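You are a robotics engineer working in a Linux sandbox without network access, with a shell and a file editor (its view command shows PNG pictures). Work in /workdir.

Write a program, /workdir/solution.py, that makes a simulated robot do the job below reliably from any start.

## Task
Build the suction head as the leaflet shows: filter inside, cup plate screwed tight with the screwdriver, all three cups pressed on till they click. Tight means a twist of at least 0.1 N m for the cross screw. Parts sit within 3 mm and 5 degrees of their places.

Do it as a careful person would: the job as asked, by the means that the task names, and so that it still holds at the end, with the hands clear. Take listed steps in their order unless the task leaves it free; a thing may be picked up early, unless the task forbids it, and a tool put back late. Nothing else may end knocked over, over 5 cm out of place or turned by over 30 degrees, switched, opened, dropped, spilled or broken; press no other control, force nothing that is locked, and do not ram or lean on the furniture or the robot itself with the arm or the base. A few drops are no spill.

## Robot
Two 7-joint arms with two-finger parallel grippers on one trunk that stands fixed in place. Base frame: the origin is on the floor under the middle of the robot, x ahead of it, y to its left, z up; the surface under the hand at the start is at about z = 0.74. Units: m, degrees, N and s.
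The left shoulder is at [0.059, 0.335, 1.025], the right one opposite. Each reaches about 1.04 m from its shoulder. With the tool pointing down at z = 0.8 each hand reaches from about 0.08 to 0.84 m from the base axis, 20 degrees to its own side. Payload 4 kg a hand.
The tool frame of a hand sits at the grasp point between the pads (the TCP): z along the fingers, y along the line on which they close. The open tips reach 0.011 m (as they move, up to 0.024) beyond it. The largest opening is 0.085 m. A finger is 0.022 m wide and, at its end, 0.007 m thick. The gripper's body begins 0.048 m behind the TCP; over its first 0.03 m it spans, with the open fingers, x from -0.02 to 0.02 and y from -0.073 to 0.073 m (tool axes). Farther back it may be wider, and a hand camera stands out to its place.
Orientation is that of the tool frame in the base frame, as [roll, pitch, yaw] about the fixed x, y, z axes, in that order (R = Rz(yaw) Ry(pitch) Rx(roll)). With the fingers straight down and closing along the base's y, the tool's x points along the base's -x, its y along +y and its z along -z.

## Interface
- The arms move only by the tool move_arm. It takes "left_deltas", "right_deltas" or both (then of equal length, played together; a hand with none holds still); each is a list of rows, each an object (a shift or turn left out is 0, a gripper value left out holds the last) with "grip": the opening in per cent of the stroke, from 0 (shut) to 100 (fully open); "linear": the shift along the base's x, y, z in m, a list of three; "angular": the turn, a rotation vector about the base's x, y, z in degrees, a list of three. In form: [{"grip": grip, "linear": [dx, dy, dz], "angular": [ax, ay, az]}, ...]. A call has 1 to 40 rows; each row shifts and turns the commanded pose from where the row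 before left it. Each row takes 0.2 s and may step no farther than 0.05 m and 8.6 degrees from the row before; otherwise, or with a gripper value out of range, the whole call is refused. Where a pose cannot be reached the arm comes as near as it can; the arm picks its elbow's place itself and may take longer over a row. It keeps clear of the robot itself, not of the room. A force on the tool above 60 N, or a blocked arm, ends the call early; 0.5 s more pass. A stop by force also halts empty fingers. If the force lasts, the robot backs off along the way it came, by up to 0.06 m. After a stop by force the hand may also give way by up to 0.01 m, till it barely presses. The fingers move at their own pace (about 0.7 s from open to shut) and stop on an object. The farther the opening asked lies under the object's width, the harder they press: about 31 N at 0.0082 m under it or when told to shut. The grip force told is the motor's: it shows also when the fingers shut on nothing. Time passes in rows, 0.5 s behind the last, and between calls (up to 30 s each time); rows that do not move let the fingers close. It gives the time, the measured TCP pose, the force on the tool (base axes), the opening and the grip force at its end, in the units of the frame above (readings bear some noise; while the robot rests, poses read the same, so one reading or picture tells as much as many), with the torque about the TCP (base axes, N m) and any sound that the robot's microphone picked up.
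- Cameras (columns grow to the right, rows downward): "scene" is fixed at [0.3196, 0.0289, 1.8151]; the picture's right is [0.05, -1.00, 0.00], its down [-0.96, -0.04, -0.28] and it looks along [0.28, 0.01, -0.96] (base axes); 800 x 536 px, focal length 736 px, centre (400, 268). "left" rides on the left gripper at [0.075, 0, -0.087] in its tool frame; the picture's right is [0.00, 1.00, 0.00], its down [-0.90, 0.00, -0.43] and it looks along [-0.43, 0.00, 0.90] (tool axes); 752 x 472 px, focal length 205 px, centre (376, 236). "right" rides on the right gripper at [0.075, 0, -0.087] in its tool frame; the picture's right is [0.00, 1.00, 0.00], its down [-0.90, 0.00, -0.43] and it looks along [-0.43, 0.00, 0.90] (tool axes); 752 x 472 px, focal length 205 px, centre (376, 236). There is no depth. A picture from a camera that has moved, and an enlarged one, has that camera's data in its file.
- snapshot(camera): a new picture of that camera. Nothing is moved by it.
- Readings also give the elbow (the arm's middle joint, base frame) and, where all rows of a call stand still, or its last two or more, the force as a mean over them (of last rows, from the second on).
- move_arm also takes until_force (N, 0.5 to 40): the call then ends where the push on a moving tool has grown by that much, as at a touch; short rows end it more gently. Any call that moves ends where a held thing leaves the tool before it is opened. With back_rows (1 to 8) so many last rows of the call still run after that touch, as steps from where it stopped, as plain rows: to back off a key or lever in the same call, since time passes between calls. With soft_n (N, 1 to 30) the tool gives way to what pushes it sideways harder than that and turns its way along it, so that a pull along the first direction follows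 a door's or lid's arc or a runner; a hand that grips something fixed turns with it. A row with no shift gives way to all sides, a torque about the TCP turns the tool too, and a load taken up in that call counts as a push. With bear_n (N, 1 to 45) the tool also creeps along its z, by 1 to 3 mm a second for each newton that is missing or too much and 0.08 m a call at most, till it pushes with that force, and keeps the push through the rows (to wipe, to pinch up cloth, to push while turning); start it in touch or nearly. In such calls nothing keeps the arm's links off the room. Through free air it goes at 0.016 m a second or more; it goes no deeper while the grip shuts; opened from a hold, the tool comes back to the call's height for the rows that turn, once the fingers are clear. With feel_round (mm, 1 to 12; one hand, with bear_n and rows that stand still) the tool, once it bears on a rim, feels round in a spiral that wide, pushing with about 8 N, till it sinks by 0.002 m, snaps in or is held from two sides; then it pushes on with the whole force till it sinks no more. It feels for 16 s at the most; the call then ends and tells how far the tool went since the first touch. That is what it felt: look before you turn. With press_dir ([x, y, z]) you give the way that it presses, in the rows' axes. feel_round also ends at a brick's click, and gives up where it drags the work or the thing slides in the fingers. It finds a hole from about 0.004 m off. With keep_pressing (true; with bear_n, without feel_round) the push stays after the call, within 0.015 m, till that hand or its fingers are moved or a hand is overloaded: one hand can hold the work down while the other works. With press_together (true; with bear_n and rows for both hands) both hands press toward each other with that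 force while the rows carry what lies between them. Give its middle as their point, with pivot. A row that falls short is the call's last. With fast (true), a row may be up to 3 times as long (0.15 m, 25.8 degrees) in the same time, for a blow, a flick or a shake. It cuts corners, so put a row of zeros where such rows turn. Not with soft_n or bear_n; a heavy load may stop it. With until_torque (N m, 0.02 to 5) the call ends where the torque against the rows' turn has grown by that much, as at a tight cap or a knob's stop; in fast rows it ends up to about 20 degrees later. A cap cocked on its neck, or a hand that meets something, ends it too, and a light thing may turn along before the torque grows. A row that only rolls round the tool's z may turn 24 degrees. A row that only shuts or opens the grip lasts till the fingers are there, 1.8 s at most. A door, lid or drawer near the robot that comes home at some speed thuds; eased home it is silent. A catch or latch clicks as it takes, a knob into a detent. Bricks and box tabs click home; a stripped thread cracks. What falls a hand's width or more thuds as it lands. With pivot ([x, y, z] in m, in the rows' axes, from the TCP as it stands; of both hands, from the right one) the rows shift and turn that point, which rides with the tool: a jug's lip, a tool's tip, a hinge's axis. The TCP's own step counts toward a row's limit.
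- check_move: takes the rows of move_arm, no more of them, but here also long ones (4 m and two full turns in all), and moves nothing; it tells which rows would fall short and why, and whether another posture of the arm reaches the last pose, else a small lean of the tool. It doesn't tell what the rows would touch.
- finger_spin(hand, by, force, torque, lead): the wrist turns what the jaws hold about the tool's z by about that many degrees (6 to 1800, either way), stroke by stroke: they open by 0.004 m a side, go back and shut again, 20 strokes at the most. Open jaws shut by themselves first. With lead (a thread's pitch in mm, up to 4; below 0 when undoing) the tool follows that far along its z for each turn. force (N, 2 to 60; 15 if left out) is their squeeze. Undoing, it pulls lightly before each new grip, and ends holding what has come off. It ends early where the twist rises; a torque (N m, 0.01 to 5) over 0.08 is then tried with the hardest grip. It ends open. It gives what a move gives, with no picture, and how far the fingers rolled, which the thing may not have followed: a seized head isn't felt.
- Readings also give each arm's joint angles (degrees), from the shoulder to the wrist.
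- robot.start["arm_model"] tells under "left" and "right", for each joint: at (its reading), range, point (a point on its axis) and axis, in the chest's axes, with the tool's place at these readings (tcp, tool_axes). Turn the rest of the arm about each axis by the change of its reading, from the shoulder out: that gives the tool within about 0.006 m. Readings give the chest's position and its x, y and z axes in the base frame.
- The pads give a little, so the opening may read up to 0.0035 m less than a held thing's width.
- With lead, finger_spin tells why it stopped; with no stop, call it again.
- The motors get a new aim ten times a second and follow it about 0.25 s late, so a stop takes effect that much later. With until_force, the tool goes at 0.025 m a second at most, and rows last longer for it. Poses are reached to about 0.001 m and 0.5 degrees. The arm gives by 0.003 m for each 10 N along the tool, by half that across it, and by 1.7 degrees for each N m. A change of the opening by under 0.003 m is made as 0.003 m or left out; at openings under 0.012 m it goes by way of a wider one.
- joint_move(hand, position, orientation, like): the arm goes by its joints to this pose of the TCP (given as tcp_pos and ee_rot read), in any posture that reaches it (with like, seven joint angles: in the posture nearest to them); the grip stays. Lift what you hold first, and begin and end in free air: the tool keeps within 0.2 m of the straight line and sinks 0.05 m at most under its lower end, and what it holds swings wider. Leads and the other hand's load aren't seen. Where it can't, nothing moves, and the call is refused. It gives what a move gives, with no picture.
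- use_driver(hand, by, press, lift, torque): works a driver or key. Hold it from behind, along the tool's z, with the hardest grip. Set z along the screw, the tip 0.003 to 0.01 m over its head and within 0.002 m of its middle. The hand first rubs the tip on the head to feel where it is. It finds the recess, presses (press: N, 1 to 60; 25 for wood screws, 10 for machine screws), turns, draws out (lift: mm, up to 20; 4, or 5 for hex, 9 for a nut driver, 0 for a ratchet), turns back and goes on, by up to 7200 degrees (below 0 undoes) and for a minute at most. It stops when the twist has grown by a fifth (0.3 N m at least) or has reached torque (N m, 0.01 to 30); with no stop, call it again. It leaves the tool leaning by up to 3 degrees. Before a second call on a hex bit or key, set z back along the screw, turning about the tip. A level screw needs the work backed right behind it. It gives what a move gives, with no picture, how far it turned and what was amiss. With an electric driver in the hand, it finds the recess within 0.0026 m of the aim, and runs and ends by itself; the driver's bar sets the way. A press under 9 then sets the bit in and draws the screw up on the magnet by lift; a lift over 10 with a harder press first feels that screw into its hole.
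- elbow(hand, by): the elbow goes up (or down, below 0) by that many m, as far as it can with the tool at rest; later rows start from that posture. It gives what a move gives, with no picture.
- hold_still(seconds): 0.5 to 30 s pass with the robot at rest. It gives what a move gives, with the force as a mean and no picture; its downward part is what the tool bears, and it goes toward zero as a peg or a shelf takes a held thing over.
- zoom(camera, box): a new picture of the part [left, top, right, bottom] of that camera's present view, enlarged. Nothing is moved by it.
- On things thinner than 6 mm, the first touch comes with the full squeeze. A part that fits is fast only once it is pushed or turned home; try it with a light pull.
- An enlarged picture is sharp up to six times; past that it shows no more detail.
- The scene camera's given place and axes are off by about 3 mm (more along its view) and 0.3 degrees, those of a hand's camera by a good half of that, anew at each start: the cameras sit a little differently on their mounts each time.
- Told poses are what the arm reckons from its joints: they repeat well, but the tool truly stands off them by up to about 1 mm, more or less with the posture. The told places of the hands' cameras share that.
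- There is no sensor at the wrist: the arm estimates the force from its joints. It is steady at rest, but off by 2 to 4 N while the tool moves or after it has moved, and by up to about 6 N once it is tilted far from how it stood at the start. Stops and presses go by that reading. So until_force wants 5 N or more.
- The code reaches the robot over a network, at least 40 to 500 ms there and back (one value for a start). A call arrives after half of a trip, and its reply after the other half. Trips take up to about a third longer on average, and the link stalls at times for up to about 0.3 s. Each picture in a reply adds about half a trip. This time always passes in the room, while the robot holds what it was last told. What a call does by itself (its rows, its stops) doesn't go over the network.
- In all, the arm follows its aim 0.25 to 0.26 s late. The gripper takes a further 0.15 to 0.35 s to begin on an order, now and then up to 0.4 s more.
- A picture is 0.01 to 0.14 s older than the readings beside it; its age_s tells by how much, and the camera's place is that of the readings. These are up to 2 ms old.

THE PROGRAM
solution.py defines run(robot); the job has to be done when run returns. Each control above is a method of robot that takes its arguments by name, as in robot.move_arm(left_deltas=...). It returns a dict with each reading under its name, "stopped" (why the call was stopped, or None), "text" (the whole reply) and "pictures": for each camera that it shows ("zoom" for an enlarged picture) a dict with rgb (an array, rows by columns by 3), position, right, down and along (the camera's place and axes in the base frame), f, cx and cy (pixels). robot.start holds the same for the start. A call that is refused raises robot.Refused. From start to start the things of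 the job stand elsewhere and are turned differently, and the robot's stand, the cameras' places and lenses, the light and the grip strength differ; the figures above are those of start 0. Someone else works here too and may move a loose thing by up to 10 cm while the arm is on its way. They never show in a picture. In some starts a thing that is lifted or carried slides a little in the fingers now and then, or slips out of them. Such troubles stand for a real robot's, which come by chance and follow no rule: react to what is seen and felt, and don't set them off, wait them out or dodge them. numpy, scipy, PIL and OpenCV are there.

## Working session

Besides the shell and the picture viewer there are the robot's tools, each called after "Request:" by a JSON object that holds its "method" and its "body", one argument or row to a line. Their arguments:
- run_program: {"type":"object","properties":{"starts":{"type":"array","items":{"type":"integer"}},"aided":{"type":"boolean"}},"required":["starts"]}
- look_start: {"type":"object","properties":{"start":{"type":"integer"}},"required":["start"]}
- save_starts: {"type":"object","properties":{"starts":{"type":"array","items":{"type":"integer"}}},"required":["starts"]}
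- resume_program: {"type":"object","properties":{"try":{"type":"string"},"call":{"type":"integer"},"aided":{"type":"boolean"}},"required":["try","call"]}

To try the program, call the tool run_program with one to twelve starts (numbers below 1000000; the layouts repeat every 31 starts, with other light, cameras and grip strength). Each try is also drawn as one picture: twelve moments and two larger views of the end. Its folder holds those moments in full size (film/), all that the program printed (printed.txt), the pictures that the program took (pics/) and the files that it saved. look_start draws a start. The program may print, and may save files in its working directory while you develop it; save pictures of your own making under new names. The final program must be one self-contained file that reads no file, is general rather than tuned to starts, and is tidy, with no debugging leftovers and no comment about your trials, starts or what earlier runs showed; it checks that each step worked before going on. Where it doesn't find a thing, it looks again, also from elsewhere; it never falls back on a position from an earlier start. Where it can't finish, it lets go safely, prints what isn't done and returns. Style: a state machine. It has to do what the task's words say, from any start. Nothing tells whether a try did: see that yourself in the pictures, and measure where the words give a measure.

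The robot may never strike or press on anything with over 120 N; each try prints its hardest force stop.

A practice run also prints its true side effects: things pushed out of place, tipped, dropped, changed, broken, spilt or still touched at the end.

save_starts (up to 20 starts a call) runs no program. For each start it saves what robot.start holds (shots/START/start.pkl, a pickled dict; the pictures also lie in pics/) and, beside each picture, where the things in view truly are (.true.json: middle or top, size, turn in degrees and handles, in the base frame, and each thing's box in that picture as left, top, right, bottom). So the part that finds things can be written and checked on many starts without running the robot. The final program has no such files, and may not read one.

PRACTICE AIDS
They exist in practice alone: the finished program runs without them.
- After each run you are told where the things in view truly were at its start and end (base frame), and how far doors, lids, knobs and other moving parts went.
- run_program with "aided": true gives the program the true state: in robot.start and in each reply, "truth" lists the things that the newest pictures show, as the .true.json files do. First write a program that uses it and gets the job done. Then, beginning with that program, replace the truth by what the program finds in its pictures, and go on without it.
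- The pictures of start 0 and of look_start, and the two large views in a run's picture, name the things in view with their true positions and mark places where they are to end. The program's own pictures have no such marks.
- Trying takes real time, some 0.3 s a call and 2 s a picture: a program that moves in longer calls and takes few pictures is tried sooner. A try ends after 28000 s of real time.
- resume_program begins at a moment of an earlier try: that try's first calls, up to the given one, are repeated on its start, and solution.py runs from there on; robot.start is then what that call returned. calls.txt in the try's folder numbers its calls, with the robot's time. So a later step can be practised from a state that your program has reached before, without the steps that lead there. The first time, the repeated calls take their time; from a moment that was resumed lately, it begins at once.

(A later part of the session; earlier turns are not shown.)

View /workdir/v/a.png

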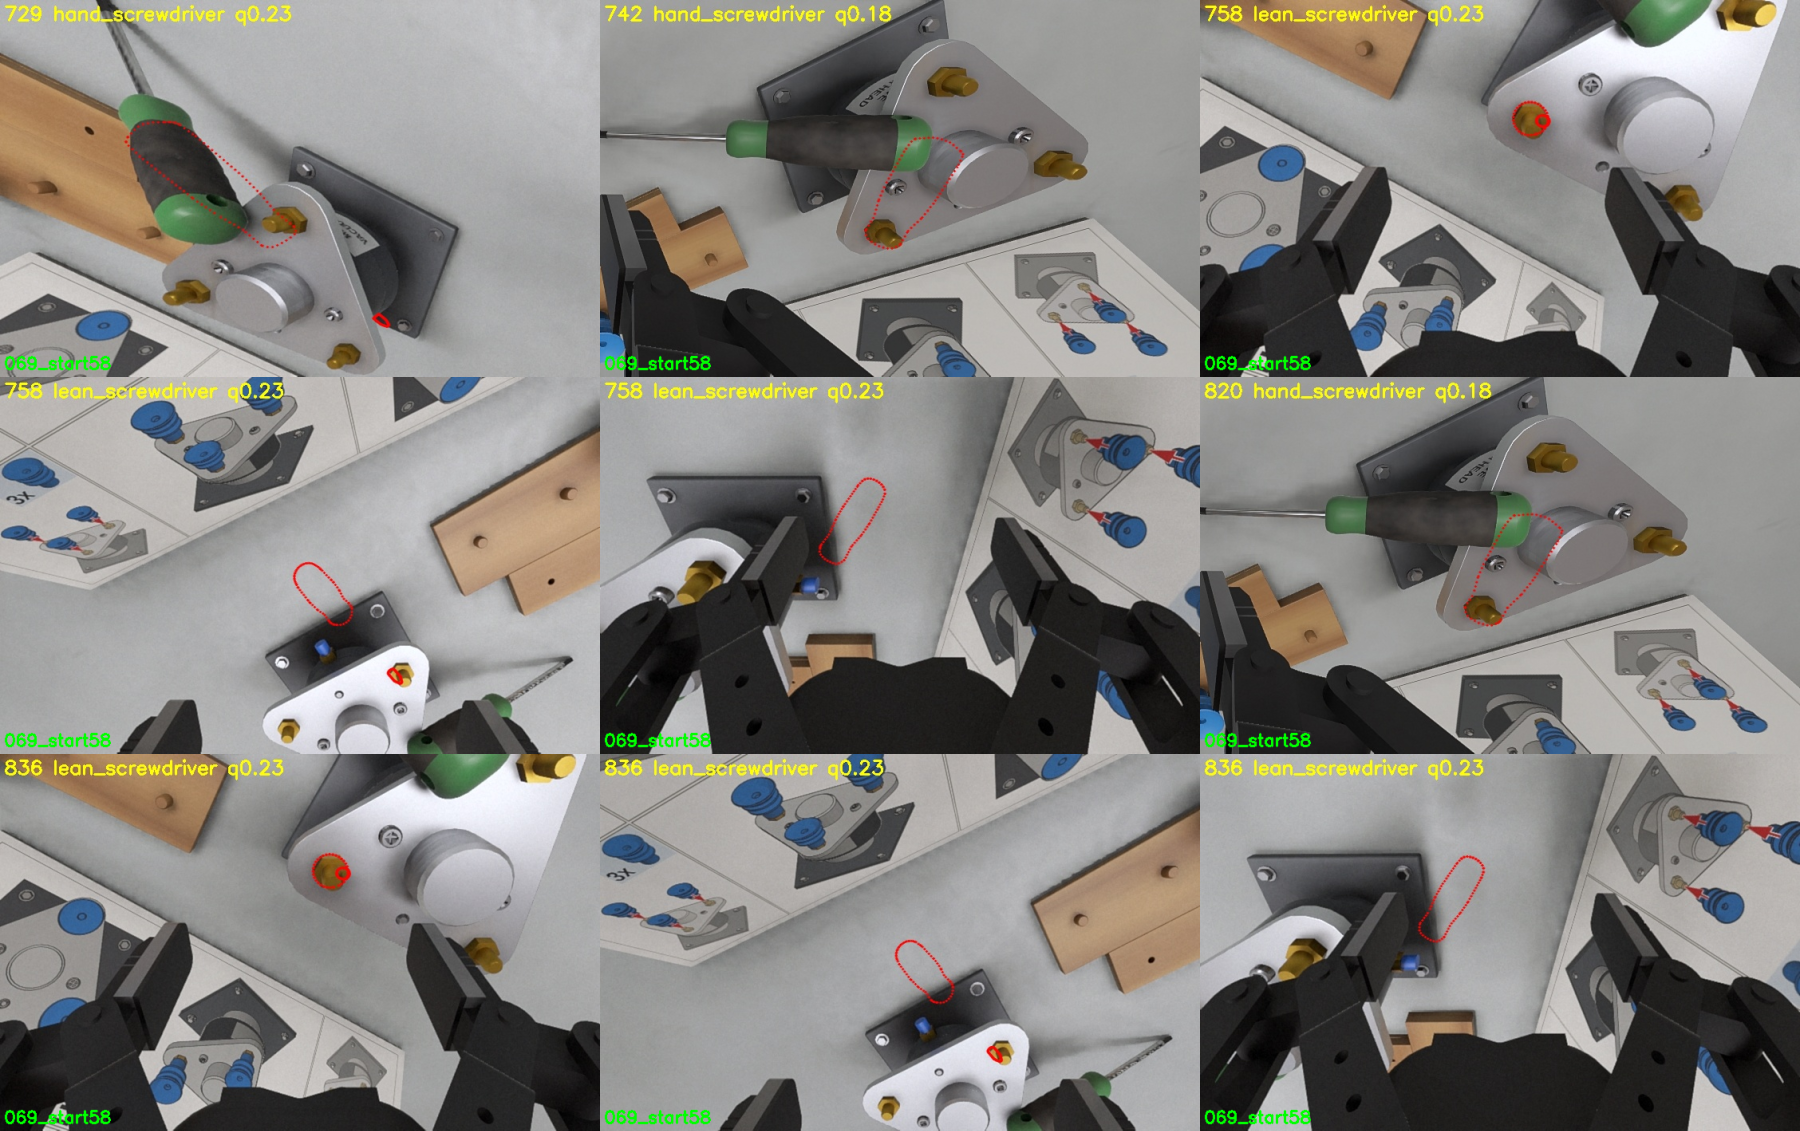

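```bash
cd /workdir; export OMP_NUM_THREADS=1 OPENBLAS_NUM_THREADS=1; ls runs/069_start58/pics | awk -F_ '$1>=675 && $1<=760' | grep png | tr '\n' ' '; sed -n 120,200p dev/debug.py; cat dev/cups.py | head -30
```

```text
684_zoom.png 702_zoom.png 719_zoom.png 737_scene.png 738_scene.png 743_left.png 750_right.png 757_left.png     return x
def dec(x):
    K = {k.name: k for k in KINDS}
    if isinstance(x, tuple) and isinstance(x[0], str):
        if x[0] == 'Thing': return Thing(K[x[1]], x[2], x[3])
        if x[0] == 'Kind': return K[x[1]]
        if x[0] == 'View': v = View.__new__(View); v.__dict__.update(x[1]); v.rgb = v.rgb.astype(np.float32); return v
        if x[0] == 'Bench': b = Bench(None, None); b.__dict__.update(dec(x[1])); return b
    if isinstance(x, list): return [dec(y) for y in x]
    if isinstance(x, dict): return {dec(k): dec(v) for k, v in x.items()}
    return x
def dump(job, name):
    os.makedirs('states', exist_ok=True)
    d = {k: enc(v) for k, v in job.__dict__.items() if k not in ('left', 'right', 'arms', 'scene', 'interrupted', 'get_ready')}
    cams = [(c.white, c.error) for c in (job.scene, job.left.camera, job.right.camera)]
    pickle.dump(dict(job=d, cams=cams, loads=[enc(a.load) for a in job.arms], state=name, parkings=[a.parking for a in job.arms]), open('states/%d_%s.pkl' % (DBG['calls'], name), 'wb'))
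    say('STATE', name)
STATES = 'insert_filter clear_round_housing seat_plate stand_screw take_driver tighten return_driver press_cup square_cups give_up'.split()
for _n in STATES: wrap_method(Job, _n, lambda s, _n=_n: dump(s, _n))
RESUME = None
def restore(robot):
    import base64, zlib
    call, blob = RESUME; d = pickle.loads(zlib.decompress(base64.b64decode(blob)))
    job = Job(Spy(robot)); job.__dict__.update(dec(d['job'])); DBG['calls'] = call + 3
    for c, (w, e) in zip((job.scene, job.left.camera, job.right.camera), d['cams']): c.white, c.error = w, e
    for a, l in zip(job.arms, d['loads']): a.load = dec(l); a.at_rest = False
    for a, p in zip(job.arms, d.get('parkings', [0, 0])): a.parking = p
    job.get_ready = getattr(job, d['state'])
    return job
def tipinfo(arm): return ((origin(arm.held.pose) - DBG['hole']) * 1000).round(1) if arm.load else None
wrap_method(Worker, 'drive', lambda s, arm, head: DBG.update(hole=head))
wrap_method(Worker, 'find_bit', None, lambda s, r, arm, R: arm.load and (say('  bit', (origin(arm.load.pose) * 1000).round(1), 'q', DBG.pop('qs', None), 'lean %.0f' % angle(R[:, 2], Z), arm.read('joint angles')),
            overlay(DBG['view'], [arm.held.solids[-2:]], 'bit')))
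wrap_method(Worker, 'set_bit', None, lambda s, r, arm, *a: say('   touch', tipinfo(arm)))
wrap_method(Arm, 'twist', None, lambda arm, r, p, ax, deg, pace: say('   twist', deg, pace, r, tipinfo(arm), arm.read('wrist_force'), 'j7', arm.read('joint angles')[6]))
wrap_method(Arm, 'press', None, lambda arm, r, f: say('   press', arm.clicks, round(1000 * (origin(arm.pose)[2] - f), 1), arm.read('wrist_force'), arm.load and origin(arm.held.pose).round(4)))
def run(robot):
    t0 = time.process_time()
    try: (restore(robot) if RESUME else Job(Spy(robot))).run()
    except Exception: say('!! CRASH', traceback.format_exc()[-1500:]); builtins.print('CRASH')
    say('cpu', round(time.process_time() - t0))
def after_slip(job, r):
    if DBG.get('lost') and not any(a.load for a in job.arms) and job.bench:
        job.park(); job.scene.look()
        say('!! LANDED', [((np.array(u['centre']) - origin(job.bench.housing)).round(3).tolist(), u['tilt']) for u in DBG['truth'] if NAMES.get(u['name']) is DBG['lost']])
    DBG['lost'] = None
_call = Arm.call
def call(self, tool, **k):
    kind = self.load and self.load.kind
    try: return _call(self, tool, **k)
    except Setback as e:
        if 'slipped' in str(e): DBG['lost'] = kind
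        raise
Arm.call = call
wrap_method(Job, 'recover', None, after_slip)
_marks = Bench.small_marks
def small_marks(self, view):
    r = _marks(self, view); DBG['m'] = DBG.get('m', 0) + 1
    if DBG['m'] < 70:
        os.makedirs('marks', exist_ok=True)
        pickle.dump(dict(view=enc(view), bench=enc(self), truth=DBG['truth'], found=r), open('marks/%04d.pkl' % DBG['calls'], 'wb'))
    return r
Bench.small_marks = small_marks
MOST_CALLS = 2500
def cut(job):
    if DBG['calls'] > MOST_CALLS: job.PATIENCE = 0
wrap_method(Job, 'recover', cut)
def _before_rake(s, screw): DBG['raked'] = screw
_best_rake = best_rake
def best_rake(*a):
    t0 = time.process_time(); r = _best_rake(*a)
    say('!! RAKE', versus(a[1]), r and (r[0].name, describe(r[1]), bearing(r[2])), 'cpu %.0f' % (time.process_time() - t0)); return r
def _after_rake(s, r, screw):
    if r:
        arm = min(s.arms, key=lambda a: apart(origin(a.pose), screw.middle)); DBG['calls'] -= 0
        v = arm.look(screw.middle, 0.06); overlay(v, [screw.solids], 'raked'); h = origin(s.bench.housing)
        say('!! RAKED from', (screw.middle - h).round(3), 'to', [((np.array(u['centre']) - h).round(3).tolist(), u['tilt']) for u in DBG['truth'] if u['name'] == 'cross screw'])
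wrap_method(Worker, 'rake', None, _after_rake)
exec(open('/workdir/dev/lib.py').read())
def fake(name,side):
    a=Arm.__new__(Arm); a.name,a.side,a.shoulder,a.load=name,side,np.array([0.059,0.335*side,1.025]),None
    a.readings={name+'_tcp_pos':[0.28,0.55*side,0.95],name+'_ee_rot':[180,0,180+90*side],name+'_opening':0.085}
    return a
arms=[fake('left',1),fake('right',-1)]
def bench(hx,hy,stage):
    b=Bench(pose([hx,hy,0.815]),pose([hx+0.28,hy,TABLE]))
    if stage>=1: b.mounted+= [Thing(AIR_FILTER,b.seats(AIR_FILTER)[0]),Thing(CUP_PLATE,b.housing)]
    if stage>=2: b.mounted+=[Thing(SUCTION_CUP,s) for s in b.seats(SUCTION_CUP)[:2]]
    return b
def show(g,b,s,goals):
    if not g: return None
    hold=hold_of(g.pose,s); c,goal=best_goal(g.arm,hold,g.opening,goals,b.relief(s))
    yaw,lean=yaw_and_lean(g.pose[:3,:3]); y2,l2=yaw_and_lean((goal@inverse(hold))[:3,:3])
    return '%s cost %.1f span %.3f yaw %.0f lean %.0f -> tilt %.0f lean %.0f'%(g.arm.name,g.cost,g.span,yaw,np.linalg.norm(lean),angle(goal[:3,2],Z),np.linalg.norm(l2))
def test(b,s):
    b.loose=[s]; goals=spare_places(s.kind,b.relief(),1)
    return show(best_grasp(arms,s,grasps_on(s,False),goals,b.relief(s),[]),b,s,goals)
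```

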